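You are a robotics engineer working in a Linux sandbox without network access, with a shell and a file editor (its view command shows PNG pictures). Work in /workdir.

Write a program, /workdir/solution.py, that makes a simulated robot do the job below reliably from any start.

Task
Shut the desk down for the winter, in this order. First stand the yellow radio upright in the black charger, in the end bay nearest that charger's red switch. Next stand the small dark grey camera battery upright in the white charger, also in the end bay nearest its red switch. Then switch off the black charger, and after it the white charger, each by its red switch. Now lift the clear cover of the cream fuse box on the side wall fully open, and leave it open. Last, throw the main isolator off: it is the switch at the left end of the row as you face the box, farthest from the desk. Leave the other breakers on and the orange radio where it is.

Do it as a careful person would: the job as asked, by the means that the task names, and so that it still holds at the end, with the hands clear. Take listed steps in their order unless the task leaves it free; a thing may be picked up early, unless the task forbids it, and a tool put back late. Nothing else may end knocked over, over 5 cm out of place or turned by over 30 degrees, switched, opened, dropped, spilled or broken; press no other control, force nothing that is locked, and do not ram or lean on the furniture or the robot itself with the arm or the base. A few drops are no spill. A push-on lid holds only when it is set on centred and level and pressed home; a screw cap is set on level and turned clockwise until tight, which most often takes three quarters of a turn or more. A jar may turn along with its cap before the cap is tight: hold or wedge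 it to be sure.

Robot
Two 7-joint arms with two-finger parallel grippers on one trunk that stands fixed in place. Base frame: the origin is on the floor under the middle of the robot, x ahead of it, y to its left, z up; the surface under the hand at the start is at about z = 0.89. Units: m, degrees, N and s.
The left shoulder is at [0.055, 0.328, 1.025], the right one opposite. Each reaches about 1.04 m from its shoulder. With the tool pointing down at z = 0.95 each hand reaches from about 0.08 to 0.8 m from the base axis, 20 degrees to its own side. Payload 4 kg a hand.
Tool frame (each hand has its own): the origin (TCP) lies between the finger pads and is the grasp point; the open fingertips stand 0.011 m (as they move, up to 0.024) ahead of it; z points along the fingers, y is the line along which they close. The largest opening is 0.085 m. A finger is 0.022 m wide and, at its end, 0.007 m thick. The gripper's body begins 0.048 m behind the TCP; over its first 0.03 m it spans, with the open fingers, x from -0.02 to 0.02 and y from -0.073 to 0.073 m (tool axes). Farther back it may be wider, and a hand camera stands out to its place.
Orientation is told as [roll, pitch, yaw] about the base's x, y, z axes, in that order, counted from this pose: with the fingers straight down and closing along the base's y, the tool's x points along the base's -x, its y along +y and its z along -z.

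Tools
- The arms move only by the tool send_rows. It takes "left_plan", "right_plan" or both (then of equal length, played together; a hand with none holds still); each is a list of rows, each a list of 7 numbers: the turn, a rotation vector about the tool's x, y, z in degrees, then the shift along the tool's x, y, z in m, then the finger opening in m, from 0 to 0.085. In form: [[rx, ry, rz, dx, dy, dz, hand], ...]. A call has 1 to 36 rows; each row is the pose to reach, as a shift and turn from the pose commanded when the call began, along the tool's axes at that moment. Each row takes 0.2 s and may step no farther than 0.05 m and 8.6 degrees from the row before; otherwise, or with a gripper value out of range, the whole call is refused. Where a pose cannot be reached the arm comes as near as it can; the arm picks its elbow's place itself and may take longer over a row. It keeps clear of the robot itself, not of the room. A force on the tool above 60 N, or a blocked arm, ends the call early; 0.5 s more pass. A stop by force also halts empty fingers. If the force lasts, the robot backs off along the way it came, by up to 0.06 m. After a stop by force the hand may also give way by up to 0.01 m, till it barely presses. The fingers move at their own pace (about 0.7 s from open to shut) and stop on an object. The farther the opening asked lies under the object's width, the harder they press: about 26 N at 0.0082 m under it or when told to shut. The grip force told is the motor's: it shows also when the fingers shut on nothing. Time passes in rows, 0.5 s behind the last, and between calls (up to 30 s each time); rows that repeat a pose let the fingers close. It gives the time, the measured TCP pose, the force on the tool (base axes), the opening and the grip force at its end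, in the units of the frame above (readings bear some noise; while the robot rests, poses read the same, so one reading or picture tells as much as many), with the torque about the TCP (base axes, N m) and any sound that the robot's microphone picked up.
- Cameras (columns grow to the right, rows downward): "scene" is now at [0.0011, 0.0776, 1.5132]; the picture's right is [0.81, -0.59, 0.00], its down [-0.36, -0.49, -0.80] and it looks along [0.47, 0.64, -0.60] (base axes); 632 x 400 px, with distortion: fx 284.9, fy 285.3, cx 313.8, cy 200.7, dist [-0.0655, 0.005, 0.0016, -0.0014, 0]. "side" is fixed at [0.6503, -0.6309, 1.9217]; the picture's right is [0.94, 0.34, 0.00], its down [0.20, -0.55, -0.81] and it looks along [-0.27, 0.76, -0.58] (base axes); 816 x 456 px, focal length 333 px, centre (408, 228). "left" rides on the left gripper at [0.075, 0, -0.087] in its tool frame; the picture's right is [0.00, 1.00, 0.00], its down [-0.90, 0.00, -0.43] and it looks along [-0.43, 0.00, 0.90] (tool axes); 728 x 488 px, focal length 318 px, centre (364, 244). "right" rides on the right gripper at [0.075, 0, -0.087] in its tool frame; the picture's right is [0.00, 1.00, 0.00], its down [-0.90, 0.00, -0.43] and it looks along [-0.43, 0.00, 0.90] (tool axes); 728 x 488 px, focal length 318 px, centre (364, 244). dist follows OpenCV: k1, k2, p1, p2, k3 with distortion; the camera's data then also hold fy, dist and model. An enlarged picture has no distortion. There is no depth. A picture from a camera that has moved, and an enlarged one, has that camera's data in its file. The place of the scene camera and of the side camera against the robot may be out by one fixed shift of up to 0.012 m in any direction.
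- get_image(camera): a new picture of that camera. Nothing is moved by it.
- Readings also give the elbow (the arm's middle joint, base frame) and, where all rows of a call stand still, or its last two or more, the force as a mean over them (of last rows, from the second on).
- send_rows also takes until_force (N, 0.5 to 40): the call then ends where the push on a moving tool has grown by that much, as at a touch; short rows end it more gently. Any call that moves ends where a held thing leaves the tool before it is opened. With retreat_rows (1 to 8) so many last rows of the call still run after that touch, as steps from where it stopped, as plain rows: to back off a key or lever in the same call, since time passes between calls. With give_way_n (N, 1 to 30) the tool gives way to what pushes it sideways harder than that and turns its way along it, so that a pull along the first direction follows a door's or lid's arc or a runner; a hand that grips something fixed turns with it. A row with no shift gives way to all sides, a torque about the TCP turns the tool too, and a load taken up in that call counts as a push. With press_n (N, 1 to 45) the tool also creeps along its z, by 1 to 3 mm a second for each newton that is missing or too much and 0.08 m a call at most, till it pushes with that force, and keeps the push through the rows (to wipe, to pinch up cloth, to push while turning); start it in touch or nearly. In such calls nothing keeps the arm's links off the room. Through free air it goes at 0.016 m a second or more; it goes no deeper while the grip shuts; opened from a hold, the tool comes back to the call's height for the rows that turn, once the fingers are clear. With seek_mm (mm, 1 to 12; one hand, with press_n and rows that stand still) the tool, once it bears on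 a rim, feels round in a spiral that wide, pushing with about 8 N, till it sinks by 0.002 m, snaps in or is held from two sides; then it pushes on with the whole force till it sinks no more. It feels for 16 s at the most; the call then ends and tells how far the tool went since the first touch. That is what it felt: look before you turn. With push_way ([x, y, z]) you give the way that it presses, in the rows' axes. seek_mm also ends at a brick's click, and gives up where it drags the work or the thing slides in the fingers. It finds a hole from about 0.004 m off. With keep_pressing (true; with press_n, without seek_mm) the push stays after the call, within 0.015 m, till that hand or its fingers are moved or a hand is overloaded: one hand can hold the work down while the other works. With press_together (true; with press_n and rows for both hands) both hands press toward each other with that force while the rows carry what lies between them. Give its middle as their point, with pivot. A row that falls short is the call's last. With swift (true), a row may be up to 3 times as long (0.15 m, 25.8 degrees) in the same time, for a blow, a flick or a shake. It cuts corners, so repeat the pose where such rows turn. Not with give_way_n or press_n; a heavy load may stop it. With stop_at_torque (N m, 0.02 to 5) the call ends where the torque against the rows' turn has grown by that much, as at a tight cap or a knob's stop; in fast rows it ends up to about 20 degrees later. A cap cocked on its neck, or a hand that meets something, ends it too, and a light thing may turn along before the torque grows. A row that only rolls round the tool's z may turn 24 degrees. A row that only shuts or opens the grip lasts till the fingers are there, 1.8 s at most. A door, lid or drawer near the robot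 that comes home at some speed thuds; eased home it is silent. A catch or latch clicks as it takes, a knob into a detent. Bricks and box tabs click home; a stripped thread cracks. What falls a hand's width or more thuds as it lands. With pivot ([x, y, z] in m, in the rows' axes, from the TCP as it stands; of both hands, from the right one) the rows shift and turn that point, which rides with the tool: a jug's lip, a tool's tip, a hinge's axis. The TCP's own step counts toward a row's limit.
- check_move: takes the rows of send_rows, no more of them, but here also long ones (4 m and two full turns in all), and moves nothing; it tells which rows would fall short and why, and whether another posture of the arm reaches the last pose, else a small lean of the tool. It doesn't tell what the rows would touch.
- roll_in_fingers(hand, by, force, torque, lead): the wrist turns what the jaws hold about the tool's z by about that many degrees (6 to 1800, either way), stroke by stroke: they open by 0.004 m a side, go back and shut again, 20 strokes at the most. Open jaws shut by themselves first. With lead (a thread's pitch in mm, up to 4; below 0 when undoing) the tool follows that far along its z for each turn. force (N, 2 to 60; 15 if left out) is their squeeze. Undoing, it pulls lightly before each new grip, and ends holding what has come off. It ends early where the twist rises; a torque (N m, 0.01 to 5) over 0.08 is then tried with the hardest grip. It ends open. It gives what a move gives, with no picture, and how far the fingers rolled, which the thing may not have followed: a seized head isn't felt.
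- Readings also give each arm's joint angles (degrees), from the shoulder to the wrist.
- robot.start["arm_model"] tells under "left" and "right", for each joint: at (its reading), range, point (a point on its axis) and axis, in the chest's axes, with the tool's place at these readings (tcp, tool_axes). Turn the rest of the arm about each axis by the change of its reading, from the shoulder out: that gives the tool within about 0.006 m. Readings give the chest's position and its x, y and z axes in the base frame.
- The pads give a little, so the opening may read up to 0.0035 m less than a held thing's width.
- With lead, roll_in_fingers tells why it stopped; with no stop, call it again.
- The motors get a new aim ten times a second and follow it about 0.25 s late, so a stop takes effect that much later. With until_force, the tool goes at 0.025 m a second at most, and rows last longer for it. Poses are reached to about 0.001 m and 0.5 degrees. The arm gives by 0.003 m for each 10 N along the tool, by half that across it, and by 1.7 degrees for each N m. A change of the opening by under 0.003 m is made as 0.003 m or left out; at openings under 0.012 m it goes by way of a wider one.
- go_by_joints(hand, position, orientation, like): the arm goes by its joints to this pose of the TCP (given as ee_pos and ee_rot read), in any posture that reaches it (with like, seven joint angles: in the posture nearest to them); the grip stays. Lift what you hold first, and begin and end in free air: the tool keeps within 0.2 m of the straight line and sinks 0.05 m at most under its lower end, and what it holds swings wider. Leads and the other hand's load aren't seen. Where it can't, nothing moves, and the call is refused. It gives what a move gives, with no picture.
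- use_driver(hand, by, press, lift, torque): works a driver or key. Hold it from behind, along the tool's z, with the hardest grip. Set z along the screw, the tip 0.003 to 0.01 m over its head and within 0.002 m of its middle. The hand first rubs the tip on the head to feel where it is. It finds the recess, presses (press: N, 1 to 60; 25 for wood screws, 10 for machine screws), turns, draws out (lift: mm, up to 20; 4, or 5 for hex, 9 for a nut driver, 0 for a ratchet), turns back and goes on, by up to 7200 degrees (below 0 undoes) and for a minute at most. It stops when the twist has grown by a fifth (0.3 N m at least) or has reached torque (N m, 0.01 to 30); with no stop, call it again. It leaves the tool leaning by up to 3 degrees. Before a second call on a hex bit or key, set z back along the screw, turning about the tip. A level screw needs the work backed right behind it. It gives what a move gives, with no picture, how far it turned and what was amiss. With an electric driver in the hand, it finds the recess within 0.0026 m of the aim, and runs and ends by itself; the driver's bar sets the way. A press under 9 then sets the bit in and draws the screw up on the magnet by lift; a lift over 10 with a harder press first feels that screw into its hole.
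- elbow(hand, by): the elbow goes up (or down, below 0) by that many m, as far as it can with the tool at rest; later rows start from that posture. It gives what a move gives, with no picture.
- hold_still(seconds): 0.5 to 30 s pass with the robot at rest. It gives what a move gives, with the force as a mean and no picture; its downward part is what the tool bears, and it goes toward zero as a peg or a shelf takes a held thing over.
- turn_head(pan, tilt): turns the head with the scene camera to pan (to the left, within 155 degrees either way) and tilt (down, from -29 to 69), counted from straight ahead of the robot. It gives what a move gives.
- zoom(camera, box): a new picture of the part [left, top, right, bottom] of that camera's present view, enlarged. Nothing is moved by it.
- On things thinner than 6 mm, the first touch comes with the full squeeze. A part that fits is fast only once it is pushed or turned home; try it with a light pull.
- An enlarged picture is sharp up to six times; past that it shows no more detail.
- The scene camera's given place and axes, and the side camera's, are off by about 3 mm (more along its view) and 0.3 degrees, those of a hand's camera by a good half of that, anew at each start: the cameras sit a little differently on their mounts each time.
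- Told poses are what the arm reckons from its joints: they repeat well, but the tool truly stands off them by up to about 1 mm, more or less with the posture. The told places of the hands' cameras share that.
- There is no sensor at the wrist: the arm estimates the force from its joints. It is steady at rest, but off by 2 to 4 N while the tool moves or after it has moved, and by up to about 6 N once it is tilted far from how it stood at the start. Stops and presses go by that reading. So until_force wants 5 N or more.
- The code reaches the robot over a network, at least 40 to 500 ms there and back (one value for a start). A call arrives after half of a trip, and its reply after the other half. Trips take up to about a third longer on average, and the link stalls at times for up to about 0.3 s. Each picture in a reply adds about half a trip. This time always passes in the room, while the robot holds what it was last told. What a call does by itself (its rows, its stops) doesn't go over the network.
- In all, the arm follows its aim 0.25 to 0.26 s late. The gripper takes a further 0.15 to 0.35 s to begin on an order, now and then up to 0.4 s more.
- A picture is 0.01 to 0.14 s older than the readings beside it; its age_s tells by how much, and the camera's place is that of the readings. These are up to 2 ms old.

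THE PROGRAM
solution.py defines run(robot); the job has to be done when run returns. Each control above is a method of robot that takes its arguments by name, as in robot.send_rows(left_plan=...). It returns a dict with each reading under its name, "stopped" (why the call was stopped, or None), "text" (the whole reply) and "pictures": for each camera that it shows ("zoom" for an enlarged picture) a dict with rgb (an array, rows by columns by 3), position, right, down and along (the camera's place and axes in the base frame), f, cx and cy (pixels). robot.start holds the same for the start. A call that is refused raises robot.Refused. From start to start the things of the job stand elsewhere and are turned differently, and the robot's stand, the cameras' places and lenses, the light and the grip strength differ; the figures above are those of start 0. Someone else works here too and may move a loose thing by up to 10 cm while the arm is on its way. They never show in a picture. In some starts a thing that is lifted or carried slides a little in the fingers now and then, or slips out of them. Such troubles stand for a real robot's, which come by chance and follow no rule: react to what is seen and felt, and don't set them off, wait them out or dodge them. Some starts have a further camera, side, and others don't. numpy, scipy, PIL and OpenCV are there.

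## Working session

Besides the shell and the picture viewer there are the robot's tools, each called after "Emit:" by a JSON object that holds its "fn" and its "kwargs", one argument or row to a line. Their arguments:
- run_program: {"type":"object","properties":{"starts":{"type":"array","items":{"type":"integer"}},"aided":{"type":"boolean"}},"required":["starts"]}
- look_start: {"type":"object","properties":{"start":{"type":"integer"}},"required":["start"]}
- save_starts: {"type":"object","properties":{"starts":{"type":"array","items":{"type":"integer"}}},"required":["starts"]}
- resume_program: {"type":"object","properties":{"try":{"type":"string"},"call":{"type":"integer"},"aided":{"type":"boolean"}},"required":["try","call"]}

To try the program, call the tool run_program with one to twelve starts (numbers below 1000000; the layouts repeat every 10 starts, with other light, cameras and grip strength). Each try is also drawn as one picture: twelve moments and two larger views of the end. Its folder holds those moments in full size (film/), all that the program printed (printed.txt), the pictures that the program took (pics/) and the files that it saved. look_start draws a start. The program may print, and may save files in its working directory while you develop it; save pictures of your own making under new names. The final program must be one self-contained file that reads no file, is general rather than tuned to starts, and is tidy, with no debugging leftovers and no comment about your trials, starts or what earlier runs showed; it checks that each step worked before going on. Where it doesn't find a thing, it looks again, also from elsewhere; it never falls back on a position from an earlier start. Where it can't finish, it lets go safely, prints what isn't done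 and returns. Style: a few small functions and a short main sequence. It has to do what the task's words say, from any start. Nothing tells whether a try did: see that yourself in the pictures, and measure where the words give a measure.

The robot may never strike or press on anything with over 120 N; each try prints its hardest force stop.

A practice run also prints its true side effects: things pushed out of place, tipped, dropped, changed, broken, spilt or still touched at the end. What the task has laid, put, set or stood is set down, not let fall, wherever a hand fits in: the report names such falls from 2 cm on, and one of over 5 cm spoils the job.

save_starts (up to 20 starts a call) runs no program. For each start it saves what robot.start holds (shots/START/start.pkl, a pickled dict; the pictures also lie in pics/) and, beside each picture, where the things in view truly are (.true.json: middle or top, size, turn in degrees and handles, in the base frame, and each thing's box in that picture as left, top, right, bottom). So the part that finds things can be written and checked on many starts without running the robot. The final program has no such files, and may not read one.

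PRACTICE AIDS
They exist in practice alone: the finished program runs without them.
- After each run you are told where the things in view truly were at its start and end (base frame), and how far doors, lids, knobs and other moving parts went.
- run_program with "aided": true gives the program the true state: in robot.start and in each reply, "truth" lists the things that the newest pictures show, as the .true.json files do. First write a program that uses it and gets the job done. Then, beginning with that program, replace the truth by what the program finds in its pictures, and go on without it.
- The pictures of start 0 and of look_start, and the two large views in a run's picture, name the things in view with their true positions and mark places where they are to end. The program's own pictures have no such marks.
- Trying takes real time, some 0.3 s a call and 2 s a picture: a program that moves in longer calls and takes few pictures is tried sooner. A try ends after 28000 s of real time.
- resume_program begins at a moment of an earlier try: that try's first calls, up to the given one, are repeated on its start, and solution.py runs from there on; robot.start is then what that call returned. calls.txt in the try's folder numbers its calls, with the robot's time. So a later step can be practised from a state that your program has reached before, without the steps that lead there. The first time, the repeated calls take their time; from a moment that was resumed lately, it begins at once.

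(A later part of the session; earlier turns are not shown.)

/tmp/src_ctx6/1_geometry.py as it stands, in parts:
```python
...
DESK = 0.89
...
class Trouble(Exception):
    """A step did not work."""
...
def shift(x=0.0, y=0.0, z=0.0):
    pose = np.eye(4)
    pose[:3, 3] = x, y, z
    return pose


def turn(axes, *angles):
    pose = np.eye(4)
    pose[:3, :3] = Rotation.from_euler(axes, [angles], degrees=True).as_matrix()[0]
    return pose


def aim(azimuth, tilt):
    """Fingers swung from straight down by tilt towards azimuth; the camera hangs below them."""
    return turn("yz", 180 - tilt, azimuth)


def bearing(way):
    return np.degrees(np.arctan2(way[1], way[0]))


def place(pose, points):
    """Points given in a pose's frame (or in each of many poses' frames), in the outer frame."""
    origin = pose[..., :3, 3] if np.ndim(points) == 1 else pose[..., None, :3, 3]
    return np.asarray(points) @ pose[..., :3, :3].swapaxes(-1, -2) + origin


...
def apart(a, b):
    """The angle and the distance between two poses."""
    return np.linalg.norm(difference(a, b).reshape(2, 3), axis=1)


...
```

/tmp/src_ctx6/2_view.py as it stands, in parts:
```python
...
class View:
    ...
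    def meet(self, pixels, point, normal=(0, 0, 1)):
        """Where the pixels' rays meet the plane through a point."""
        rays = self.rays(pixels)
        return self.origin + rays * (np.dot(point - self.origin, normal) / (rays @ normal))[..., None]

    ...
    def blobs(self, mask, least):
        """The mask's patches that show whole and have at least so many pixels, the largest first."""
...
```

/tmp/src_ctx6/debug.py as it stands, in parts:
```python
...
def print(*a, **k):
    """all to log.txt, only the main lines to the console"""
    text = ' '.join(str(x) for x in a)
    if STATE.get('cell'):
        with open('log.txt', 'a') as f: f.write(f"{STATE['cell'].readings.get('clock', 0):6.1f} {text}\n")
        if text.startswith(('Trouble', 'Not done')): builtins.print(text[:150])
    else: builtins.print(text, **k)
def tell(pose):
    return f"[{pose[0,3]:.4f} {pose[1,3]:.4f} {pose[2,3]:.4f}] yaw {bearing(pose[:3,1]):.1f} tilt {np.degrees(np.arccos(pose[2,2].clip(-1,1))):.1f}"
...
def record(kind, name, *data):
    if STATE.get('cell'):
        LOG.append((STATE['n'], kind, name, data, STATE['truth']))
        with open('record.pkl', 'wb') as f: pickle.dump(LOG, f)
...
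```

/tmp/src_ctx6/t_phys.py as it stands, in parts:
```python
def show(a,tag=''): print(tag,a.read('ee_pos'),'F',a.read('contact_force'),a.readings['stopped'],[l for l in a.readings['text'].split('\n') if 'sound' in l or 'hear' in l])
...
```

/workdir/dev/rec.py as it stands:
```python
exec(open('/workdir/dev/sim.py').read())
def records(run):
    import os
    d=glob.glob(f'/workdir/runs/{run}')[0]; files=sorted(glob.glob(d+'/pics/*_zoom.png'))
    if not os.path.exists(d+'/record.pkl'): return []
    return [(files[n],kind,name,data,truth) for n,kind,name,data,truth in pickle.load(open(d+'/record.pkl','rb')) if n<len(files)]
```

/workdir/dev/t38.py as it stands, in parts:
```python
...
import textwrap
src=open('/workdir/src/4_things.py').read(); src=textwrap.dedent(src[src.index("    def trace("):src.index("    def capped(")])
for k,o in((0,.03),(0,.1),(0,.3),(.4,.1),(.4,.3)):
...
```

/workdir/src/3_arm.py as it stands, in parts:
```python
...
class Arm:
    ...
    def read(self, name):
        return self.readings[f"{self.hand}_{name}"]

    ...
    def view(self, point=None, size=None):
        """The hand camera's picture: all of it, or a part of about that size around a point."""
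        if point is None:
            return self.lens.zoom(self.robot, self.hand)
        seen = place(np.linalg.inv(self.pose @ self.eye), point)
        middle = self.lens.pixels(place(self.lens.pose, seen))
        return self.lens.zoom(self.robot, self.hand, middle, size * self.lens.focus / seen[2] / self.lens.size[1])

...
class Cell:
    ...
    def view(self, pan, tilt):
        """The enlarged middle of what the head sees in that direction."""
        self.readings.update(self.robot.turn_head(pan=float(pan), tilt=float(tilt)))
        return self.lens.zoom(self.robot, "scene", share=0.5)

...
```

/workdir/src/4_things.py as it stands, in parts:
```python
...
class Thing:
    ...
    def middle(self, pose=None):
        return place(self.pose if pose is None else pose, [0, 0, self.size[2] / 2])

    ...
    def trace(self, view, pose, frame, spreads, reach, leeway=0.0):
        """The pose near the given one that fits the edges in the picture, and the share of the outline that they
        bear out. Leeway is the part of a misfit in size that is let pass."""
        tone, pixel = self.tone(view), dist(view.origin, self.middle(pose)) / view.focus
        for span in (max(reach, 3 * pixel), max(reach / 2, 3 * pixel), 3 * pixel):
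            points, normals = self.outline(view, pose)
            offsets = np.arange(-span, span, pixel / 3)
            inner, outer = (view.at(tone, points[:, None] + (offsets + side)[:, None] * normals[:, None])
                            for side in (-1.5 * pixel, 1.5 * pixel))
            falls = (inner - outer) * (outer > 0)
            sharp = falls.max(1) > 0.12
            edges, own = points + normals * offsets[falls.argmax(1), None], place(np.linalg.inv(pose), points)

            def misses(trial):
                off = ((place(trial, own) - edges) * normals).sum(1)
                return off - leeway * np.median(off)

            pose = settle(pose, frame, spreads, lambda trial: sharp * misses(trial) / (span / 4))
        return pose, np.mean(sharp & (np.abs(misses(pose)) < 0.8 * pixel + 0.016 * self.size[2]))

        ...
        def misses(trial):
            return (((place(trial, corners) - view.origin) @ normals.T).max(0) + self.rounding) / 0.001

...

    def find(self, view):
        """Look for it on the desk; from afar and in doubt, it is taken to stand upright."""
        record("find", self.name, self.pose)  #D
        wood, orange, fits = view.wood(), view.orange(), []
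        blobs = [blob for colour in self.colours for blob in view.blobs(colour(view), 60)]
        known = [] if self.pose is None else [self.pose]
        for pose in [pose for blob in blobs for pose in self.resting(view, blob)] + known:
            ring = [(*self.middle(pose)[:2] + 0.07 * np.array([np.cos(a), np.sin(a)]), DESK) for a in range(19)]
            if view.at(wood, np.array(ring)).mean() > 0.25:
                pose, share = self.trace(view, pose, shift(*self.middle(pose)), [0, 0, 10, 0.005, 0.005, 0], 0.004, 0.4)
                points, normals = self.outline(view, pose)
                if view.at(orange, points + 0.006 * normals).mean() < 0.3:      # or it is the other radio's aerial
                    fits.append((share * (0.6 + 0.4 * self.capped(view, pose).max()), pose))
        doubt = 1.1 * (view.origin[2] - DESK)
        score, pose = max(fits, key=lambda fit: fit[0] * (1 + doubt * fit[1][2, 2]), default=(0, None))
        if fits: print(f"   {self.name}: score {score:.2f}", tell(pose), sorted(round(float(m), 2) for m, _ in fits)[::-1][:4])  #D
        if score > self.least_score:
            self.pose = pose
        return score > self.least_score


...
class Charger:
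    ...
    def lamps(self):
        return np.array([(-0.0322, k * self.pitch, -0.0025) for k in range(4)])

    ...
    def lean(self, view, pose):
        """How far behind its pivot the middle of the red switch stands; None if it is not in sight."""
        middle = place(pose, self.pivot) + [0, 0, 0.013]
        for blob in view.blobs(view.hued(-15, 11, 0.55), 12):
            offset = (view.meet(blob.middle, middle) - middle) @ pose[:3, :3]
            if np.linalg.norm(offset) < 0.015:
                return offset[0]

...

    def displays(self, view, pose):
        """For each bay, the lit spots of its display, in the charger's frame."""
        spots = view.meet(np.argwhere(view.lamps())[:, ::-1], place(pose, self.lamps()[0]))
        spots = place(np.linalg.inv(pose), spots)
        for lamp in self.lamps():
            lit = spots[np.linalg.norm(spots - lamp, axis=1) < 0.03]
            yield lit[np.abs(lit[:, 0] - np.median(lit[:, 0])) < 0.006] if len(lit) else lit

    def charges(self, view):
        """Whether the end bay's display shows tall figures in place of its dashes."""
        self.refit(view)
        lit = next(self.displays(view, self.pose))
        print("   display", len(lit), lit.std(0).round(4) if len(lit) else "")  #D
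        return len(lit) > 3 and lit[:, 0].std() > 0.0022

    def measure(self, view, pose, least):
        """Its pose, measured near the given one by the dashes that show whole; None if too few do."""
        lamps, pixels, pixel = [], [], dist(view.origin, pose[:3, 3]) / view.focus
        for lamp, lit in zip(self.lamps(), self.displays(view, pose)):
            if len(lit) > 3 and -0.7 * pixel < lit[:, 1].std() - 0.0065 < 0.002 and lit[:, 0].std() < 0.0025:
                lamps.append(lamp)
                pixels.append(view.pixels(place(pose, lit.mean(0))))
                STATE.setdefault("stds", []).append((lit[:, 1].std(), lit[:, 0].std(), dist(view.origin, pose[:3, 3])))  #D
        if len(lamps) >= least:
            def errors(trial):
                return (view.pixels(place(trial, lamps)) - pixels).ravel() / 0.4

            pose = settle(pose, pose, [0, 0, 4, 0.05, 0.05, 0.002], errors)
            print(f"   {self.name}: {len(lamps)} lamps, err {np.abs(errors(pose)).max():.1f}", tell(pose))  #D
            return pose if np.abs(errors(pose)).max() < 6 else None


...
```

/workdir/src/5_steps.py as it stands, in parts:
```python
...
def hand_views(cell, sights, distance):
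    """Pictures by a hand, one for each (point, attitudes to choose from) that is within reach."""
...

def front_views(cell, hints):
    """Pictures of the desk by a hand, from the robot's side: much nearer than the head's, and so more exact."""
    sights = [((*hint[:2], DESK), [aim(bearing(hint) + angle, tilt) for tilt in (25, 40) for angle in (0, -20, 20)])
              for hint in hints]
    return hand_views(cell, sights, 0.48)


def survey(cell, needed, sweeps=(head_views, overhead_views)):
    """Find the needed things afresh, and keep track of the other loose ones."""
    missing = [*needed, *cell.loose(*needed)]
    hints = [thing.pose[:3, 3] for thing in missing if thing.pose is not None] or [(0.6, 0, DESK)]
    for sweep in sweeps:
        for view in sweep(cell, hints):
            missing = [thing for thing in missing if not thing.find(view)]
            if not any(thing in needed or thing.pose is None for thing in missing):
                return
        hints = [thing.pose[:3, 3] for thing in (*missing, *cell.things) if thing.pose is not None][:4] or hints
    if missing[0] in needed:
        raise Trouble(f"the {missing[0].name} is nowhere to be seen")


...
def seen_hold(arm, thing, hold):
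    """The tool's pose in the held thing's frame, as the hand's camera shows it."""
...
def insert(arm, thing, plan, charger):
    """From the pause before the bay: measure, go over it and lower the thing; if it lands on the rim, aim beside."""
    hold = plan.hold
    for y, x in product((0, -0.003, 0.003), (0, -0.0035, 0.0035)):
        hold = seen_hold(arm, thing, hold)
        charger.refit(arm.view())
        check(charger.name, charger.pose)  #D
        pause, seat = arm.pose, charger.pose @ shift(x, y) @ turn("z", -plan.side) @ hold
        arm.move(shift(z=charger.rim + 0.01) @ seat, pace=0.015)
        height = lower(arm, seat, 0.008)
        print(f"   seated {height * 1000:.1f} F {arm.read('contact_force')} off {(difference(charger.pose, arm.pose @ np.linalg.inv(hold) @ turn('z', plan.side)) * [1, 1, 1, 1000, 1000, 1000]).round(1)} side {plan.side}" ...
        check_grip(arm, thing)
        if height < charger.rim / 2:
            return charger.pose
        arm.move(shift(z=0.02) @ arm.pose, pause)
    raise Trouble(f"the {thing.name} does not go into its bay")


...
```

View /workdir/v/a.png

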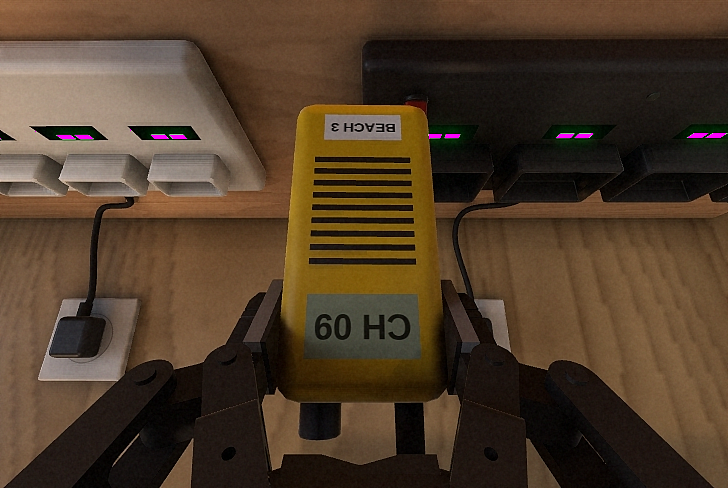

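```bash
cd /workdir/dev && export OMP_NUM_THREADS=1 && (python3 replay.py '02[0-4]*' > /tmp/replay_old.txt 2>&1); cd /workdir && python3 - <<'EOF'
p='src/4_things.py'; s=open(p).read()
s=s.replace('''            edges, own = points + normals * offsets[falls.argmax(1), None], place(np.linalg.inv(pose), points)
''','''            trust = sharp * np.where(normals @ pose[:3, 2] > 0.3, 0.4, 1)       # the cap spoils the upper edge
            edges, own = points + normals * offsets[falls.argmax(1), None], place(np.linalg.inv(pose), points)
''')
s=s.replace("lambda trial: sharp * misses(trial) / (span / 4))","lambda trial: np.arcsinh(trust * misses(trial) / (span / 4)))")
s=s.replace('''        if score > self.least_score:
            self.pose = pose
''','''        if score > self.least_score:        # its turn comes out truer where its height is left free
            turned, _ = self.trace(view, pose, shift(*self.middle(pose)), [0, 0, 10, 0.005, 0.005, 0.002], 0.004, 0.4)
            self.pose = shift(*self.middle(pose) - self.middle(turned)) @ turned
''')
a=s.index('''    def find(self, view):
        """Look for a row'''); b=s.index('    def displays(')
s=s[:a]+'''    def rows(self, view):
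        """Poses that put three or more of its lamps on lit displays."""
        level = [0, 0, self.FLOOR + self.lamps()[0, 2]]
        mask = cv2.dilate(view.lamps().astype(np.uint8), np.ones((5, 5)))
        spots = np.array([view.meet(blob.middle, level) for blob in view.blobs(mask, 1)])
        guesses = [shift(*a) @ turn("z", bearing(b - a) - 90) @ shift(*-self.lamps()[k])
                   for a, b, k in product(spots, spots, range(3)) if abs(dist(a, b) / self.pitch - 1) < 0.13]
        return [pose for guess in guesses if (pose := self.measure(view, guess, 3)) is not None]

    def find(self, view):
        """Look for its row of lamps with the red switch by the first, or else for that row where it was."""
        rows = self.rows(view)
        found = [pose for pose in rows if self.lean(view, pose) is not None]
        found += [pose for pose in rows if self.pose is not None and (apart(pose, self.pose) < (20, 0.03)).all()]
        if found:
            self.pose = found[0]
            print(f"   {self.name}: found of {len(rows)}", tell(self.pose))  #D
        return bool(found)

    def refit(self, view):
        """Measure it afresh from close by, where only a part of it may show."""
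        record("refit", self.name, self.pose)  #D
        if not self.find(view):
            pose = self.measure(view, self.pose, 1)
            if pose is None:
                raise Trouble(f"the {self.name} is not where it was")
            self.pose = pose

'''+s[b:]
s=s.replace('''            print(f"   {self.name}: {len(lamps)} lamps''','''            if least < 3: print(f"   {self.name}: {len(lamps)} lamps''')
open(p,'w').write(s)
p='src/5_steps.py'; s=open(p).read()
s=s.replace('''    hold = plan.hold
    for y, x in product((0, -0.003, 0.003), (0, -0.0035, 0.0035)):
        hold = seen_hold(arm, thing, hold)
''','''    for y, x in sorted(product((0, 0.003, -0.003), repeat=2), key=np.count_nonzero):
        hold = seen_hold(arm, thing, plan.hold)
''')
open(p,'w').write(s)
EOF
./build.sh; cd dev; python3 replay.py '02[0-4]*' > /tmp/replay_new.txt 2>&1 & python3 t43.py '01[6-9]*' '02*' | tail -4; wait; cat /tmp/replay_old.txt /tmp/replay_new.txt | cut -c1-420
```

```text
('y', True) 16 [-0.5  0.3  0.2] [1.2 1.  0.9]
('b', False) 23 [-1.3  0.2  0.7] [1.1 0.6 0.9]
('y', False) 15 [-0.1  0.2 -0.2] [1.2 0.9 1.2]
('b', True) 4 [-0.2  1.   0.1] [0.3 0.3 0.9]
yellow radio head 62 ok; min score [0.49 0.54 0.55] max none 0.34 err rms [8.5 6.6 0. ] yaw max 11.4
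     yellow radio head 020_95/007 miss 0; 023_111/009 FALSE 0.9; 023_111/021 FALSE 0.91; 023_111/041 FALSE 0.86; 023_111/044 FALSE 0.86; 023_111/047 FALSE 0.86; 023_111/049 FALSE 0.86; 023_111/052 FALSE 0.86; 023_111/054 FALSE 0.86; 023_111/057 FALSE 0.86; 023_111/059 FALSE 0.86; 023_111/062 FALSE 0.86; 023_111/064 FALSE 0.86; 023_112/008 FALSE 0.96 24
yellow radio hand 80 ok; min score [0.62 0.63 0.65] max none 0 err rms [2.3 2.1 0. ] yaw max 5.8
     yellow radio hand 023_111/024 FALSE 0.74; 023_111/026 FALSE 0.73; 023_111/068 FALSE 0.8; 023_111/070 FALSE 0.73; 023_111/086 FALSE 0.8; 023_111/088 FALSE 0.8; 023_112/030 FALSE 0.74; 023_112/032 FALSE 0.73; 023_113/033 FALSE 0.8; 023_113/035 FALSE 0.73; 023_115/030 FALSE 0.7; 023_115/033 FALSE 0.71; 023_116/032 FALSE 0.8; 023_116/034 FALSE 0.8 16
orange radio head 16 ok; min score [0.42 0.43 0.43] max none 0.39 err rms [3.9 8.7 0. ] yaw max 3.5
     orange radio head 020_67/021 FALSE 0.96; 020_67/031 FALSE 0.96; 020_67/060 FALSE 0.96; 020_90/017 FALSE 0.69; 020_90/019 FALSE 0.69; 020_90/045 FALSE 0.72; 020_92/024 FALSE 0.84; 020_92/026 FALSE 0.83; 020_92/052 FALSE 0.84; 020_93/018 FALSE 0.94; 020_93/030 FALSE 0.45; 020_93/046 FALSE 0.45; 020_93/051 FALSE 0.45; 020_93/080 FALSE 0.45 79
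orange radio hand 18 ok; min score [0.76 0.79 0.8 ] max none 0.09 err rms [1.4 2.1 0. ] yaw max 5.9
     orange radio hand 022_106/121 FALSE 1.0; 022_106/132 FALSE 0.87 2
battery head 82 ok; min score [0.79 0.84 0.89] max none 0.61 err rms [8.3 6.1 0.1] yaw max 3.4
     battery head 020_94/007 miss 0.37; 020_94/015 miss 0; 020_94/017 miss 0.35; 020_94/025 miss 0.17; 020_94/035 miss 0.38; 022_104/007 miss 0; 022_104/015 miss 0; 022_104/017 miss 0.36; 022_104/024 miss 0.16; 022_104/035 miss 0.12; 022_104/038 miss 0.14; 022_104/040 miss 0.36; 022_104/042 miss 0.11; 022_104/045 miss 0.1 47
battery hand 74 ok; min score [0.72 0.74 0.75] max none 0.35 err rms [1.7 1.5 0.2] yaw max 3.7
     battery hand 022_106/126 miss 0.0; 022_106/128 miss 0.0; 023_112/056 FALSE 0.97; 023_112/059 FALSE 0.9; 023_113/065 FALSE 1.0; 023_113/067 FALSE 0.91; 023_115/056 FALSE 1.0; 023_115/058 FALSE 0.94; 023_116/058 FALSE 0.93; 023_116/061 FALSE 0.94; 023_118/059 FALSE 0.99; 023_118/062 FALSE 0.99 12
yellow radio head 62 ok; min score [0.49 0.52 0.54] max none 0.34 err rms [8.5 6.5 0. ] yaw max 13.6
     yellow radio head 020_95/007 miss 0; 023_111/009 FALSE 0.9; 023_111/021 FALSE 0.91; 023_111/041 FALSE 0.87; 023_111/044 FALSE 0.87; 023_111/047 FALSE 0.86; 023_111/049 FALSE 0.87; 023_111/052 FALSE 0.86; 023_111/054 FALSE 0.87; 023_111/057 FALSE 0.86; 023_111/059 FALSE 0.86; 023_111/062 FALSE 0.86; 023_111/064 FALSE 0.86; 023_112/008 FALSE 0.96 24
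yellow radio hand 80 ok; min score [0.61 0.62 0.65] max none 0 err rms [2.4 2.  0. ] yaw max 11.3
     yellow radio hand 023_111/024 FALSE 0.74; 023_111/026 FALSE 0.73; 023_111/068 FALSE 0.8; 023_111/070 FALSE 0.73; 023_111/086 FALSE 0.8; 023_111/088 FALSE 0.8; 023_112/030 FALSE 0.74; 023_112/032 FALSE 0.73; 023_113/033 FALSE 0.8; 023_113/035 FALSE 0.73; 023_115/030 FALSE 0.71; 023_115/033 FALSE 0.71; 023_116/032 FALSE 0.79; 023_116/034 FALSE 0.8 16
orange radio head 16 ok; min score [0.42 0.43 0.43] max none 0.39 err rms [3.9 8.6 0. ] yaw max 2.8
     orange radio head 020_67/021 FALSE 0.93; 020_67/031 FALSE 0.94; 020_67/060 FALSE 0.94; 020_90/017 FALSE 0.7; 020_90/019 FALSE 0.7; 020_90/045 FALSE 0.73; 020_92/024 FALSE 0.81; 020_92/026 FALSE 0.81; 020_92/052 FALSE 0.83; 020_93/018 FALSE 0.94; 020_93/030 FALSE 0.45; 020_93/046 FALSE 0.45; 020_93/051 FALSE 0.45; 020_93/080 FALSE 0.45 79
orange radio hand 18 ok; min score [0.76 0.77 0.77] max none 0.09 err rms [1.2 2.  0. ] yaw max 6.6
     orange radio hand 022_106/121 FALSE 0.99; 022_106/132 FALSE 0.87 2
battery head 82 ok; min score [0.85 0.85 0.86] max none 0.57 err rms [8.3 6.  0.1] yaw max 3.5
     battery head 020_94/007 miss 0.36; 020_94/015 miss 0; 020_94/017 miss 0.35; 020_94/025 miss 0.16; 020_94/035 miss 0.6; 022_104/007 miss 0; 022_104/015 miss 0; 022_104/017 miss 0.35; 022_104/024 miss 0.16; 022_104/035 miss 0.11; 022_104/038 miss 0.12; 022_104/040 miss 0.36; 022_104/042 miss 0.2; 022_104/045 miss 0.08 47
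battery hand 74 ok; min score [0.72 0.74 0.74] max none 0.35 err rms [1.6 1.5 0.2] yaw max 2.2
     battery hand 022_106/126 miss 0.0; 022_106/128 miss 0.0; 023_112/056 FALSE 0.96; 023_112/059 FALSE 0.9; 023_113/065 FALSE 1.0; 023_113/067 FALSE 0.91; 023_115/056 FALSE 1.0; 023_115/058 FALSE 0.94; 023_116/058 FALSE 0.93; 023_116/061 FALSE 0.94; 023_118/059 FALSE 1.0; 023_118/062 FALSE 0.95 12
```

```bash
cd /workdir/dev && export OMP_NUM_THREADS=1 && cat > t61.py <<'EOF'
exec(open('/workdir/dev/replay.py').read().split("if __name__")[0])
A=[r for run in sys.argv[1:] for d in sorted(glob.glob('/workdir/runs/'+run)) if '023_' not in d for r in rows(d.split('/')[-1])]
for r in A:
    if r[2] in('ok','WRONG') and r[1]!='battery' and abs(r[6])>(2 if r[3] else 6): print(r[0],r[1],r[2],'hand' if r[3] else 'head',r[4],r[5].round(1),round(r[6],1))
EOF
python3 t61.py '01[6-9]*' & python3 t61.py '02[0-4]*' > /tmp/b.txt; wait; cat /tmp/b.txt
```

```text
016_70/007 yellow radio ok head 0.54 [-13.1 -10.8   0. ] -8.9
016_70/053 yellow radio ok head 0.81 [-15.   -7.1  -1.2] 6.7
016_70/062 orange radio ok hand 0.91 [-1.   2.6  0. ] -2.4
016_70/064 yellow radio WRONG hand 0.86 [ 17.2 -12.2 -25. ] -6.5
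016_70/080 yellow radio WRONG head 0.86 [ 11.4  10.  -25. ] 12.0
016_70/088 yellow radio WRONG hand 0.76 [  7.9  -8.4 -25. ] -13.6
016_70/088 orange radio ok hand 0.93 [-0.9  2.2  0. ] -3.3
016_70/094 yellow radio WRONG head 0.77 [ 14.8   9.5 -25. ] 6.9
016_70/101 orange radio ok hand 0.94 [-0.8  2.5  0. ] -2.5
016_70/104 yellow radio WRONG hand 0.86 [ 20.1 -14.6 -25. ] -7.0
016_70/113 yellow radio WRONG head 0.84 [ 13.6   9.2 -25. ] 8.5
016_70/119 yellow radio WRONG head 0.86 [ 13.7  11.2 -25. ] 8.0
016_70/126 yellow radio WRONG hand 0.74 [  7.7  -7.7 -25. ] -12.0
016_70/126 orange radio ok hand 0.94 [-1.   2.3  0. ] -3.4
016_70/137 yellow radio WRONG head 0.89 [ 14.   11.3 -25. ] 9.2
016_70/146 yellow radio WRONG hand 0.87 [ 16.6 -12.7 -25. ] -6.4
016_70/163 yellow radio WRONG hand 0.76 [  7.1  -7.6 -25. ] -12.2
016_70/163 orange radio ok hand 0.91 [-0.9  2.4  0. ] -4.1
017_80/007 yellow radio ok head 0.57 [-2.7 -9.9  0. ] -8.2
018_90/007 yellow radio ok head 0.53 [  2.2 -14.5   0. ] -14.0
018_90/019 yellow radio ok head 0.81 [ -0.8 -13.    0. ] -12.5
018_90/035 yellow radio ok head 0.86 [ -1.5 -12.6   0. ] -9.1
018_90/042 yellow radio ok head 0.68 [ -0.8 -14.5   0. ] -11.5
020_90/008 yellow radio ok head 0.52 [  1.9 -14.5   0. ] -13.6
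021_100/007 yellow radio ok head 0.63 [  3.7 -10.3   0. ] -8.3
021_100/032 yellow radio ok head 0.62 [ 4.4 -9.2  0. ] -6.4
021_103/039 yellow radio ok hand 0.85 [5.8 1.6 0. ] 6.6
021_103/054 yellow radio ok head 0.93 [2.3 7.8 0. ] -6.1
022_104/049 yellow radio ok hand 0.72 [2.5 3.9 0. ] -3.3
022_104/051 yellow radio ok hand 0.71 [4.  1.7 0. ] -11.3
024_111/025 orange radio ok hand 0.83 [ 1.3 -4.7  0. ] -4.1
024_114/037 orange radio ok hand 0.97 [ 1.5 -1.2  0. ] -2.9
024_119/033 orange radio ok hand 0.96 [2.3 0.7 0. ] -4.5
024_120/008 yellow radio ok head 0.54 [9.  1.2 0. ] -10.3
024_121/034 yellow radio ok hand 0.85 [ 1.4 -0.4  0. ] 5.2
024_121/062 orange radio ok hand 0.83 [0.2 0.3 0. ] -2.9
024_121/130 orange radio ok hand 0.84 [ 0.3 -0.   0. ] -4.9
024_121/164 orange radio ok hand 0.83 [0.2 0.1 0. ] -2.2
024_121/196 orange radio ok hand 0.84 [0.9 0.2 0. ] -5.9
024_121/229 orange radio ok hand 0.86 [-0.1  0.1  0. ] -2.1
024_121/260 yellow radio ok hand 0.89 [0.8 0.2 0. ] -2.3
024_121/260 orange radio ok hand 0.93 [0.4 0.4 0. ] -4.3
024_121/293 orange radio ok hand 0.86 [0.1 0.4 0. ] -2.4
024_121/324 yellow radio ok hand 0.89 [-0.1  0.5  0. ] -2.4
024_121/356 orange radio ok hand 0.86 [1.  0.1 0. ] -6.6
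```

```bash
cd /workdir && python3 - <<'EOF'
p='src/5_steps.py'; s=open(p).read()
a=s.index('def front_views'); b=s.index('def survey(')
s=s[:a]+'''def front_views(cell, hints):
    """Pictures of the first hint by a hand, from the robot's side: nearer than the head's, and so more exact."""
    attitudes = [aim(bearing(hints[0]) + angle, tilt) for tilt in (25, 40) for angle in (0, -20, 20)]
    sights = [((*hints[0][:2], DESK), [turn("z", side) @ one for one in attitudes]) for side in (0, -40, 40)]
    return hand_views(cell, sights, 0.48)


'''+s[b:]
open(p,'w').write(s)
p='src/4_things.py'; s=open(p).read()
s=s.replace('''        """Whether the end bay's display shows tall figures in place of its dashes."""''','''        """Whether the display by the switch shows tall figures in place of its dashes."""''')
s=s.replace("return len(lit) > 3 and lit[:, 0].std() > 0.0022","return len(lit) > 3 and lit[:, 0].std() > 0.0022 and self.lean(view, self.pose) is not None")
open(p,'w').write(s)
EOF
./build.sh; grep -n "left the tool" runs/024_start121/calls.txt | head; sed -n 1,200p runs/024_start121/calls.txt | awk '$0~/1[34][0-9]\./' | cut -c1-150 | head
```

```text
40 130.6 s send_rows
41 133.0 s send_rows
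42 137.0 s send_rows
43 139.4 s send_rows
44 141.4 s send_rows
45 144.4 s send_rows
46 146.7 s send_rows
47 146.8 s zoom
```

Emit:
{"fn": "run_program", "kwargs": {
  "starts": [121,114,131,122,123,125],
  "aided": true
}}

```text
start 121: the program ran to its end; ended at 357 s after 130 calls; force stops 0; side effects: none; picture: runs/025_start121/film.png
truly, at the start (base frame, m): beach radio middle [0.677, -0.077, 0.982], turned -16.0 degrees; radio charger slot four top [0.948, -0.393, 0.915], turned -135.0 degrees; camera battery middle [0.635, -0.236, 0.911], turned -87.0 degrees; camera battery charger slot four top [0.689, -0.651, 0.915], turned -135.0 degrees; camera battery charger switch middle [0.64, -0.617, 0.922], turned to 50.0 degrees (shut 0.0, open 50.0); fuse box cover middle [0.796, 0.301, 1.407], turned to -0.0 degrees (shut 0.0, open 100.0); fuse box main breaker middle [0.725, 0.394, 1.431], turned to 28.0 degrees (shut -28.0, open 28.0); lesson card middle [0.366, -0.479, 0.89], turned -131.0 degrees; rubber stamp middle [0.239, -0.663, 0.929], turned -135.0 degrees; lantern switch middle [0.395, -0.727, 0.911], turned to -0.0 degrees (shut 0.0, open 50.0)
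truly, at the end (base frame, m): beach radio middle [0.94, -0.388, 1.007], turned -136.0 degrees; radio charger slot four top [0.94, -0.388, 0.915], turned -137.0 degrees; camera battery middle [0.685, -0.647, 0.936], turned -137.0 degrees; camera battery charger slot four top [0.684, -0.648, 0.915], turned -136.0 degrees; camera battery charger switch middle [0.629, -0.606, 0.922], turned to -0.0 degrees (shut 0.0, open 50.0); fuse box cover middle [0.781, 0.286, 1.521], turned to 100.0 degrees (shut 0.0, open 100.0); fuse box main breaker middle [0.725, 0.394, 1.414], turned to -28.0 degrees (shut -28.0, open 28.0); fuse box lights breaker middle [0.746, 0.379, 1.429], turned to 28.0 degrees (shut -28.0, open 28.0); fuse box sockets breaker middle [0.759, 0.366, 1.429], turned to 28.0 degrees (shut -28.0, open 28.0); fuse box oven breaker middle [0.874, 0.251, 1.429], turned to 28.0 degrees (shut -28.0, open 28.0); rubber stamp middle [0.239, -0.663, 0.929], turned -135.0 degrees; small pot for sun cream middle [0.218, -0.826, 0.923], turned 16.0 degrees; lantern crank middle [0.448, -0.793, 1.061], turned to 0.0 degrees (shut 0.0, open 360.0); brass token middle [0.065, -0.871, 0.895], turned -136.0 degrees; lesson card middle [0.366, -0.479, 0.89], turned -131.0 degrees; lantern switch middle [0.395, -0.727, 0.911], turned to -0.0 degrees (shut 0.0, open 50.0)
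truly, parts that move: camera battery charger switch turns from 0 (shut) to 50 (open) degrees: 50 at the start, -0 to 50 on the way, -0 at the end; fuse box cover turns from 0 (shut) to 100 (open) degrees: -0 at the start, -0 to 100 on the way, 100 at the end; fuse box main breaker turns from -28 (shut) to 28 (open) degrees: 28 at the start, -28 to 28 on the way, -28 at the end; lantern switch turns from 0 (shut) to 50 (open) degrees: -0 at the start, -0 to -0 on the way, -0 at the end; lantern crank turns from 0 (shut) to 360 (open) degrees: 0 at the start, 0 to 0 on the way, 0 at the end; radio charger switch turns from 0 (shut) to 50 (open) degrees: 50 at the start, -0 to 50 on the way, -0 at the end; keys drawer of the desk slides from 0 (shut) to 420 (open) mm: 0 at the start, 0 to 0 on the way, 0 at the end; first aid cabinet door turns from 0 (shut) to 105 (open) degrees: 0 at the start, 0 to 0 on the way, 0 at the end

start 114: the program ran to its end; ended at 360 s after 135 calls; force stops 0; side effects: none; picture: runs/025_start114/film.png
truly, at the start (base frame, m): beach radio middle [0.467, 0.261, 0.982], turned -116.0 degrees; radio charger slot four top [0.698, 0.443, 0.915], turned -90.0 degrees; camera battery middle [0.517, 0.3, 0.911], turned -92.0 degrees; camera battery charger slot four top [0.698, 0.077, 0.915], turned -90.0 degrees; radio charger switch middle [0.639, 0.42, 0.922], turned to 50.0 degrees (shut 0.0, open 50.0); camera battery charger switch middle [0.639, 0.066, 0.922], turned to 50.0 degrees (shut 0.0, open 50.0); fuse box cover middle [0.1, 0.825, 1.407], turned to -0.0 degrees (shut 0.0, open 100.0); fuse box main breaker middle [-0.016, 0.841, 1.431], turned to 28.0 degrees (shut -28.0, open 28.0); rubber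 stamp middle [0.388, -0.25, 0.929], turned -90.0 degrees; small pot for sun cream middle [0.488, -0.38, 0.923], turned 61.0 degrees; beach radio middle [0.478, 0.52, 0.982], turned -95.0 degrees; brass token middle [0.412, -0.52, 0.895], turned -91.0 degrees; brass token middle [0.449, -0.52, 0.895], turned -88.0 degrees; brass token middle [0.485, -0.52, 0.895], turned -94.0 degrees; brass token middle [0.413, -0.556, 0.895], turned -89.0 degrees; brass token middle [0.449, -0.556, 0.895], turned -87.0 degrees
truly, at the end (base frame, m): beach radio middle [0.695, 0.442, 1.007], turned -91.0 degrees; radio charger slot four top [0.695, 0.442, 0.915], turned -91.0 degrees; camera battery middle [0.695, 0.077, 0.936], turned -91.0 degrees; camera battery charger slot four top [0.694, 0.076, 0.915], turned -91.0 degrees; radio charger switch middle [0.626, 0.42, 0.922], turned to -0.0 degrees (shut 0.0, open 50.0); camera battery charger switch middle [0.626, 0.066, 0.922], turned to -0.0 degrees (shut 0.0, open 50.0); fuse box cover middle [0.1, 0.805, 1.521], turned to 100.0 degrees (shut 0.0, open 100.0); fuse box main breaker middle [-0.016, 0.841, 1.414], turned to -28.0 degrees (shut -28.0, open 28.0); fuse box lights breaker middle [0.01, 0.846, 1.429], turned to 28.0 degrees (shut -28.0, open 28.0); fuse box sockets breaker middle [0.028, 0.846, 1.429], turned to 28.0 degrees (shut -28.0, open 28.0); fuse box oven breaker middle [0.19, 0.846, 1.429], turned to 28.0 degrees (shut -28.0, open 28.0); brass token middle [0.413, -0.592, 0.895], turned -88.0 degrees; coin middle [0.412, -0.64, 0.895], turned -90.0 degrees; brass token middle [0.413, -0.556, 0.895], turned -89.0 degrees; coin middle [0.412, -0.678, 0.895], turned -90.0 degrees; brass token middle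 [0.412, -0.52, 0.895], turned -91.0 degrees
truly, parts that move: radio charger switch turns from 0 (shut) to 50 (open) degrees: 50 at the start, -0 to 50 on the way, -0 at the end; camera battery charger switch turns from 0 (shut) to 50 (open) degrees: 50 at the start, -0 to 50 on the way, -0 at the end; fuse box cover turns from 0 (shut) to 100 (open) degrees: -0 at the start, -0 to 100 on the way, 100 at the end; fuse box main breaker turns from -28 (shut) to 28 (open) degrees: 28 at the start, -28 to 28 on the way, -28 at the end; fuse box sockets breaker turns from -28 (shut) to 28 (open) degrees: 28 at the start, 28 to 28 on the way, 28 at the end; fuse box lights breaker turns from -28 (shut) to 28 (open) degrees: 28 at the start, 28 to 28 on the way, 28 at the end; first aid cabinet door turns from 0 (shut) to 105 (open) degrees: 0 at the start, 0 to 0 on the way, 0 at the end; keys drawer of the desk slides from 0 (shut) to 420 (open) mm: 0 at the start, 0 to 0 on the way, 0 at the end

start 131: the program ran to its end; ended at 374 s after 130 calls; force stops 0; side effects: none; picture: runs/025_start131/film.png
truly, at the start (base frame, m): beach radio middle [0.677, -0.077, 0.982], turned -16.0 degrees; radio charger slot four top [0.948, -0.393, 0.915], turned -135.0 degrees; camera battery middle [0.635, -0.236, 0.911], turned -87.0 degrees; camera battery charger slot four top [0.689, -0.651, 0.915], turned -135.0 degrees; radio charger switch middle [0.89, -0.367, 0.922], turned to 50.0 degrees (shut 0.0, open 50.0); camera battery charger switch middle [0.64, -0.617, 0.922], turned to 50.0 degrees (shut 0.0, open 50.0); fuse box cover middle [0.796, 0.301, 1.407], turned to -0.0 degrees (shut 0.0, open 100.0); fuse box main breaker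 middle [0.725, 0.394, 1.431], turned to 28.0 degrees (shut -28.0, open 28.0); lesson card middle [0.366, -0.479, 0.89], turned -131.0 degrees; rubber stamp middle [0.239, -0.663, 0.929], turned -135.0 degrees
truly, at the end (base frame, m): beach radio middle [0.947, -0.392, 1.007], turned -135.0 degrees; radio charger slot four top [0.947, -0.392, 0.915], turned -135.0 degrees; camera battery middle [0.689, -0.65, 0.936], turned -135.0 degrees; camera battery charger slot four top [0.688, -0.651, 0.915], turned -135.0 degrees; camera battery charger switch middle [0.632, -0.609, 0.922], turned to -0.0 degrees (shut 0.0, open 50.0); fuse box cover middle [0.781, 0.286, 1.521], turned to 100.0 degrees (shut 0.0, open 100.0); fuse box main breaker middle [0.725, 0.394, 1.414], turned to -28.0 degrees (shut -28.0, open 28.0); fuse box lights breaker middle [0.746, 0.379, 1.429], turned to 28.0 degrees (shut -28.0, open 28.0); fuse box sockets breaker middle [0.759, 0.366, 1.429], turned to 28.0 degrees (shut -28.0, open 28.0); fuse box oven breaker middle [0.874, 0.251, 1.429], turned to 28.0 degrees (shut -28.0, open 28.0); rubber stamp middle [0.239, -0.663, 0.929], turned -135.0 degrees; small pot for sun cream middle [0.218, -0.826, 0.923], turned 16.0 degrees; lantern crank middle [0.448, -0.793, 1.061], turned to 0.0 degrees (shut 0.0, open 360.0); brass token middle [0.065, -0.871, 0.895], turned -136.0 degrees; lesson card middle [0.366, -0.479, 0.89], turned -131.0 degrees; lantern switch middle [0.395, -0.727, 0.911], turned to -0.0 degrees (shut 0.0, open 50.0)
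truly, parts that move: radio charger switch turns from 0 (shut) to 50 (open) degrees: 50 at the start, -0 to 50 on the way, -0 at the end; camera battery charger switch turns from 0 (shut) to 50 (open) degrees: 50 at the start, -0 to 50 on the way, -0 at the end; fuse box cover turns from 0 (shut) to 100 (open) degrees: -0 at the start, -0 to 100 on the way, 100 at the end; fuse box main breaker turns from -28 (shut) to 28 (open) degrees: 28 at the start, -28 to 28 on the way, -28 at the end; lantern switch turns from 0 (shut) to 50 (open) degrees: -0 at the start, -0 to -0 on the way, -0 at the end; first aid cabinet door turns from 0 (shut) to 105 (open) degrees: 0 at the start, 0 to 0 on the way, 0 at the end; keys drawer of the desk slides from 0 (shut) to 420 (open) mm: 0 at the start, 0 to 0 on the way, 0 at the end; lantern crank turns from 0 (shut) to 360 (open) degrees: 0 at the start, 0 to 0 on the way, 0 at the end

start 122: the program ran to its end; ended at 321 s after 117 calls; force stops 0; side effects: none; picture: runs/025_start122/film.png
truly, at the start (base frame, m): beach radio middle [0.567, 0.442, 0.982], turned 97.0 degrees; radio charger slot four top [0.798, 0.543, 0.915], turned -90.0 degrees; camera battery middle [0.619, 0.168, 0.911], turned -167.0 degrees; camera battery charger slot four top [0.798, 0.177, 0.915], turned -90.0 degrees; radio charger switch middle [0.739, 0.52, 0.922], turned to 50.0 degrees (shut 0.0, open 50.0); camera battery charger switch middle [0.739, 0.166, 0.922], turned to 50.0 degrees (shut 0.0, open 50.0); fuse box cover middle [0.2, 0.925, 1.407], turned to -0.0 degrees (shut 0.0, open 100.0); fuse box main breaker middle [0.084, 0.941, 1.431], turned to 28.0 degrees (shut -28.0, open 28.0); brass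 token middle [0.512, -0.42, 0.895], turned -91.0 degrees; brass token middle [0.513, -0.456, 0.895], turned -89.0 degrees; rubber stamp middle [0.488, -0.15, 0.929], turned -90.0 degrees; brass token middle [0.549, -0.42, 0.895], turned -88.0 degrees; small pot for sun cream middle [0.588, -0.28, 0.923], turned 61.0 degrees; brass token middle [0.513, -0.492, 0.895], turned -88.0 degrees; brass token middle [0.549, -0.456, 0.895], turned -87.0 degrees; brass token middle [0.585, -0.42, 0.895], turned -94.0 degrees
truly, at the end (base frame, m): beach radio middle [0.793, 0.542, 1.007], turned 89.0 degrees; radio charger slot four top [0.793, 0.541, 0.915], turned -91.0 degrees; camera battery middle [0.791, 0.175, 0.936], turned -91.0 degrees; camera battery charger slot four top [0.791, 0.175, 0.915], turned -92.0 degrees; camera battery charger switch middle [0.723, 0.166, 0.922], turned to -0.0 degrees (shut 0.0, open 50.0); fuse box cover middle [0.2, 0.905, 1.521], turned to 100.0 degrees (shut 0.0, open 100.0); fuse box main breaker middle [0.084, 0.941, 1.414], turned to -28.0 degrees (shut -28.0, open 28.0); fuse box lights breaker middle [0.11, 0.946, 1.429], turned to 28.0 degrees (shut -28.0, open 28.0); fuse box sockets breaker middle [0.128, 0.946, 1.429], turned to 28.0 degrees (shut -28.0, open 28.0); fuse box oven breaker middle [0.29, 0.946, 1.429], turned to 28.0 degrees (shut -28.0, open 28.0)
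truly, parts that move: radio charger switch turns from 0 (shut) to 50 (open) degrees: 50 at the start, -0 to 50 on the way, -0 at the end; camera battery charger switch turns from 0 (shut) to 50 (open) degrees: 50 at the start, -0 to 50 on the way, -0 at the end; fuse box cover turns from 0 (shut) to 100 (open) degrees: -0 at the start, -0 to 100 on the way, 100 at the end; fuse box main breaker turns from -28 (shut) to 28 (open) degrees: 28 at the start, -28 to 28 on the way, -28 at the end; first aid cabinet door turns from 0 (shut) to 105 (open) degrees: 0 at the start, 0 to 0 on the way, 0 at the end; keys drawer of the desk slides from 0 (shut) to 420 (open) mm: 0 at the start, 0 to 0 on the way, 0 at the end; lantern crank turns from 0 (shut) to 360 (open) degrees: 0 at the start, 0 to 0 on the way, 0 at the end; lantern switch turns from 0 (shut) to 50 (open) degrees: -0 at the start, -0 to -0 on the way, -0 at the end

start 123: the program ran to its end; ended at 317 s after 128 calls; force stops 0; side effects: none; picture: runs/025_start123/film.png
truly, at the start (base frame, m): beach radio middle [0.614, -0.432, 0.982], turned -87.0 degrees; radio charger slot four top [0.877, -0.464, 0.915], turned -135.0 degrees; camera battery middle [0.471, -0.389, 0.911], turned -53.0 degrees; camera battery charger slot four top [0.619, -0.722, 0.915], turned -135.0 degrees; radio charger switch middle [0.819, -0.437, 0.922], turned to 50.0 degrees (shut 0.0, open 50.0); camera battery charger switch middle [0.569, -0.688, 0.922], turned to 50.0 degrees (shut 0.0, open 50.0); fuse box cover middle [0.725, 0.23, 1.407], turned to -0.0 degrees (shut 0.0, open 100.0); fuse box main breaker middle [0.654, 0.323, 1.431], turned to 28.0 degrees (shut -28.0, open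 28.0); lesson card middle [0.296, -0.55, 0.89], turned -131.0 degrees; fuse box lights breaker middle [0.676, 0.308, 1.429], turned to 28.0 degrees (shut -28.0, open 28.0); fuse box sockets breaker middle [0.688, 0.295, 1.429], turned to 28.0 degrees (shut -28.0, open 28.0); beach radio middle [0.776, -0.253, 0.982], turned -140.0 degrees
truly, at the end (base frame, m): beach radio middle [0.872, -0.461, 1.007], turned -136.0 degrees; radio charger slot four top [0.873, -0.461, 0.915], turned -136.0 degrees; camera battery middle [0.616, -0.719, 0.936], turned -135.0 degrees; camera battery charger slot four top [0.614, -0.719, 0.915], turned -136.0 degrees; radio charger switch middle [0.809, -0.427, 0.922], turned to -0.0 degrees (shut 0.0, open 50.0); camera battery charger switch middle [0.559, -0.677, 0.922], turned to -0.0 degrees (shut 0.0, open 50.0); fuse box cover middle [0.71, 0.215, 1.521], turned to 100.0 degrees (shut 0.0, open 100.0); fuse box main breaker middle [0.654, 0.323, 1.414], turned to -28.0 degrees (shut -28.0, open 28.0); fuse box lights breaker middle [0.676, 0.308, 1.429], turned to 28.0 degrees (shut -28.0, open 28.0); fuse box sockets breaker middle [0.688, 0.295, 1.429], turned to 28.0 degrees (shut -28.0, open 28.0); fuse box oven breaker middle [0.803, 0.181, 1.429], turned to 28.0 degrees (shut -28.0, open 28.0); rubber stamp middle [0.168, -0.734, 0.929], turned -135.0 degrees; lesson card middle [0.296, -0.55, 0.89], turned -131.0 degrees; lantern crank middle [0.378, -0.864, 1.061], turned to 0.0 degrees (shut 0.0, open 360.0); lantern switch middle [0.324, -0.798, 0.911], turned to -0.0 degrees (shut 0.0, open 50.0); small pot for sun cream middle [0.147, -0.897, 0.923], turned 16.0 degrees
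truly, parts that move: radio charger switch turns from 0 (shut) to 50 (open) degrees: 50 at the start, -0 to 50 on the way, -0 at the end; camera battery charger switch turns from 0 (shut) to 50 (open) degrees: 50 at the start, -0 to 50 on the way, -0 at the end; fuse box cover turns from 0 (shut) to 100 (open) degrees: -0 at the start, -0 to 100 on the way, 100 at the end; fuse box main breaker turns from -28 (shut) to 28 (open) degrees: 28 at the start, -28 to 28 on the way, -28 at the end; fuse box lights breaker turns from -28 (shut) to 28 (open) degrees: 28 at the start, 28 to 28 on the way, 28 at the end; fuse box sockets breaker turns from -28 (shut) to 28 (open) degrees: 28 at the start, 28 to 28 on the way, 28 at the end; lantern crank turns from 0 (shut) to 360 (open) degrees: 0 at the start, 0 to 0 on the way, 0 at the end; lantern switch turns from 0 (shut) to 50 (open) degrees: -0 at the start, -0 to -0 on the way, -0 at the end

start 125: the program ran to its end; ended at 441 s after 151 calls; force stops 0; side effects: none; picture: runs/025_start125/film.png
truly, at the start (base frame, m): beach radio middle [0.489, 0.436, 0.982], turned 157.0 degrees; radio charger slot four top [0.798, 0.543, 0.915], turned -90.0 degrees; camera battery middle [0.536, 0.33, 0.911], turned -166.0 degrees; camera battery charger slot four top [0.798, 0.177, 0.915], turned -90.0 degrees; radio charger switch middle [0.739, 0.52, 0.922], turned to 50.0 degrees (shut 0.0, open 50.0); camera battery charger switch middle [0.739, 0.166, 0.922], turned to 50.0 degrees (shut 0.0, open 50.0); fuse box cover middle [0.2, 0.925, 1.407], turned to -0.0 degrees (shut 0.0, open 100.0); fuse box main breaker middle [0.084, 0.941, 1.431], turned to 28.0 degrees (shut -28.0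, open 28.0); brass token middle [0.512, -0.42, 0.895], turned -91.0 degrees; brass token middle [0.513, -0.456, 0.895], turned -89.0 degrees; rubber stamp middle [0.488, -0.15, 0.929], turned -90.0 degrees; brass token middle [0.549, -0.42, 0.895], turned -88.0 degrees; small pot for sun cream middle [0.588, -0.28, 0.923], turned 61.0 degrees; brass token middle [0.513, -0.492, 0.895], turned -88.0 degrees; brass token middle [0.549, -0.456, 0.895], turned -87.0 degrees; brass token middle [0.585, -0.42, 0.895], turned -94.0 degrees
truly, at the end (base frame, m): beach radio middle [0.797, 0.542, 1.007], turned 89.0 degrees; radio charger slot four top [0.796, 0.542, 0.915], turned -90.0 degrees; camera battery middle [0.793, 0.176, 0.936], turned 89.0 degrees; camera battery charger slot four top [0.794, 0.176, 0.915], turned -91.0 degrees; radio charger switch middle [0.728, 0.52, 0.922], turned to -0.0 degrees (shut 0.0, open 50.0); camera battery charger switch middle [0.725, 0.166, 0.922], turned to -0.0 degrees (shut 0.0, open 50.0); fuse box cover middle [0.2, 0.905, 1.521], turned to 100.0 degrees (shut 0.0, open 100.0); fuse box main breaker middle [0.084, 0.941, 1.414], turned to -28.0 degrees (shut -28.0, open 28.0); fuse box lights breaker middle [0.11, 0.946, 1.429], turned to 28.0 degrees (shut -28.0, open 28.0); fuse box sockets breaker middle [0.128, 0.946, 1.429], turned to 28.0 degrees (shut -28.0, open 28.0); fuse box oven breaker middle [0.29, 0.946, 1.429], turned to 28.0 degrees (shut -28.0, open 28.0)
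truly, parts that move: radio charger switch turns from 0 (shut) to 50 (open) degrees: 50 at the start, -0 to 50 on the way, -0 at the end; camera battery charger switch turns from 0 (shut) to 50 (open) degrees: 50 at the start, -0 to 50 on the way, -0 at the end; fuse box cover turns from 0 (shut) to 100 (open) degrees: -0 at the start, -0 to 100 on the way, 100 at the end; fuse box main breaker turns from -28 (shut) to 28 (open) degrees: 28 at the start, -28 to 28 on the way, -28 at the end; first aid cabinet door turns from 0 (shut) to 105 (open) degrees: 0 at the start, 0 to 0 on the way, 0 at the end; keys drawer of the desk slides from 0 (shut) to 420 (open) mm: 0 at the start, 0 to 0 on the way, 0 at the end; lantern crank turns from 0 (shut) to 360 (open) degrees: 0 at the start, 0 to 0 on the way, 0 at the end; lantern switch turns from 0 (shut) to 50 (open) degrees: -0 at the start, -0 to -0 on the way, -0 at the end
Trouble: stopped in row 17 (left hand): the held thing left the tool; the commanded pose is now the measured one.
```

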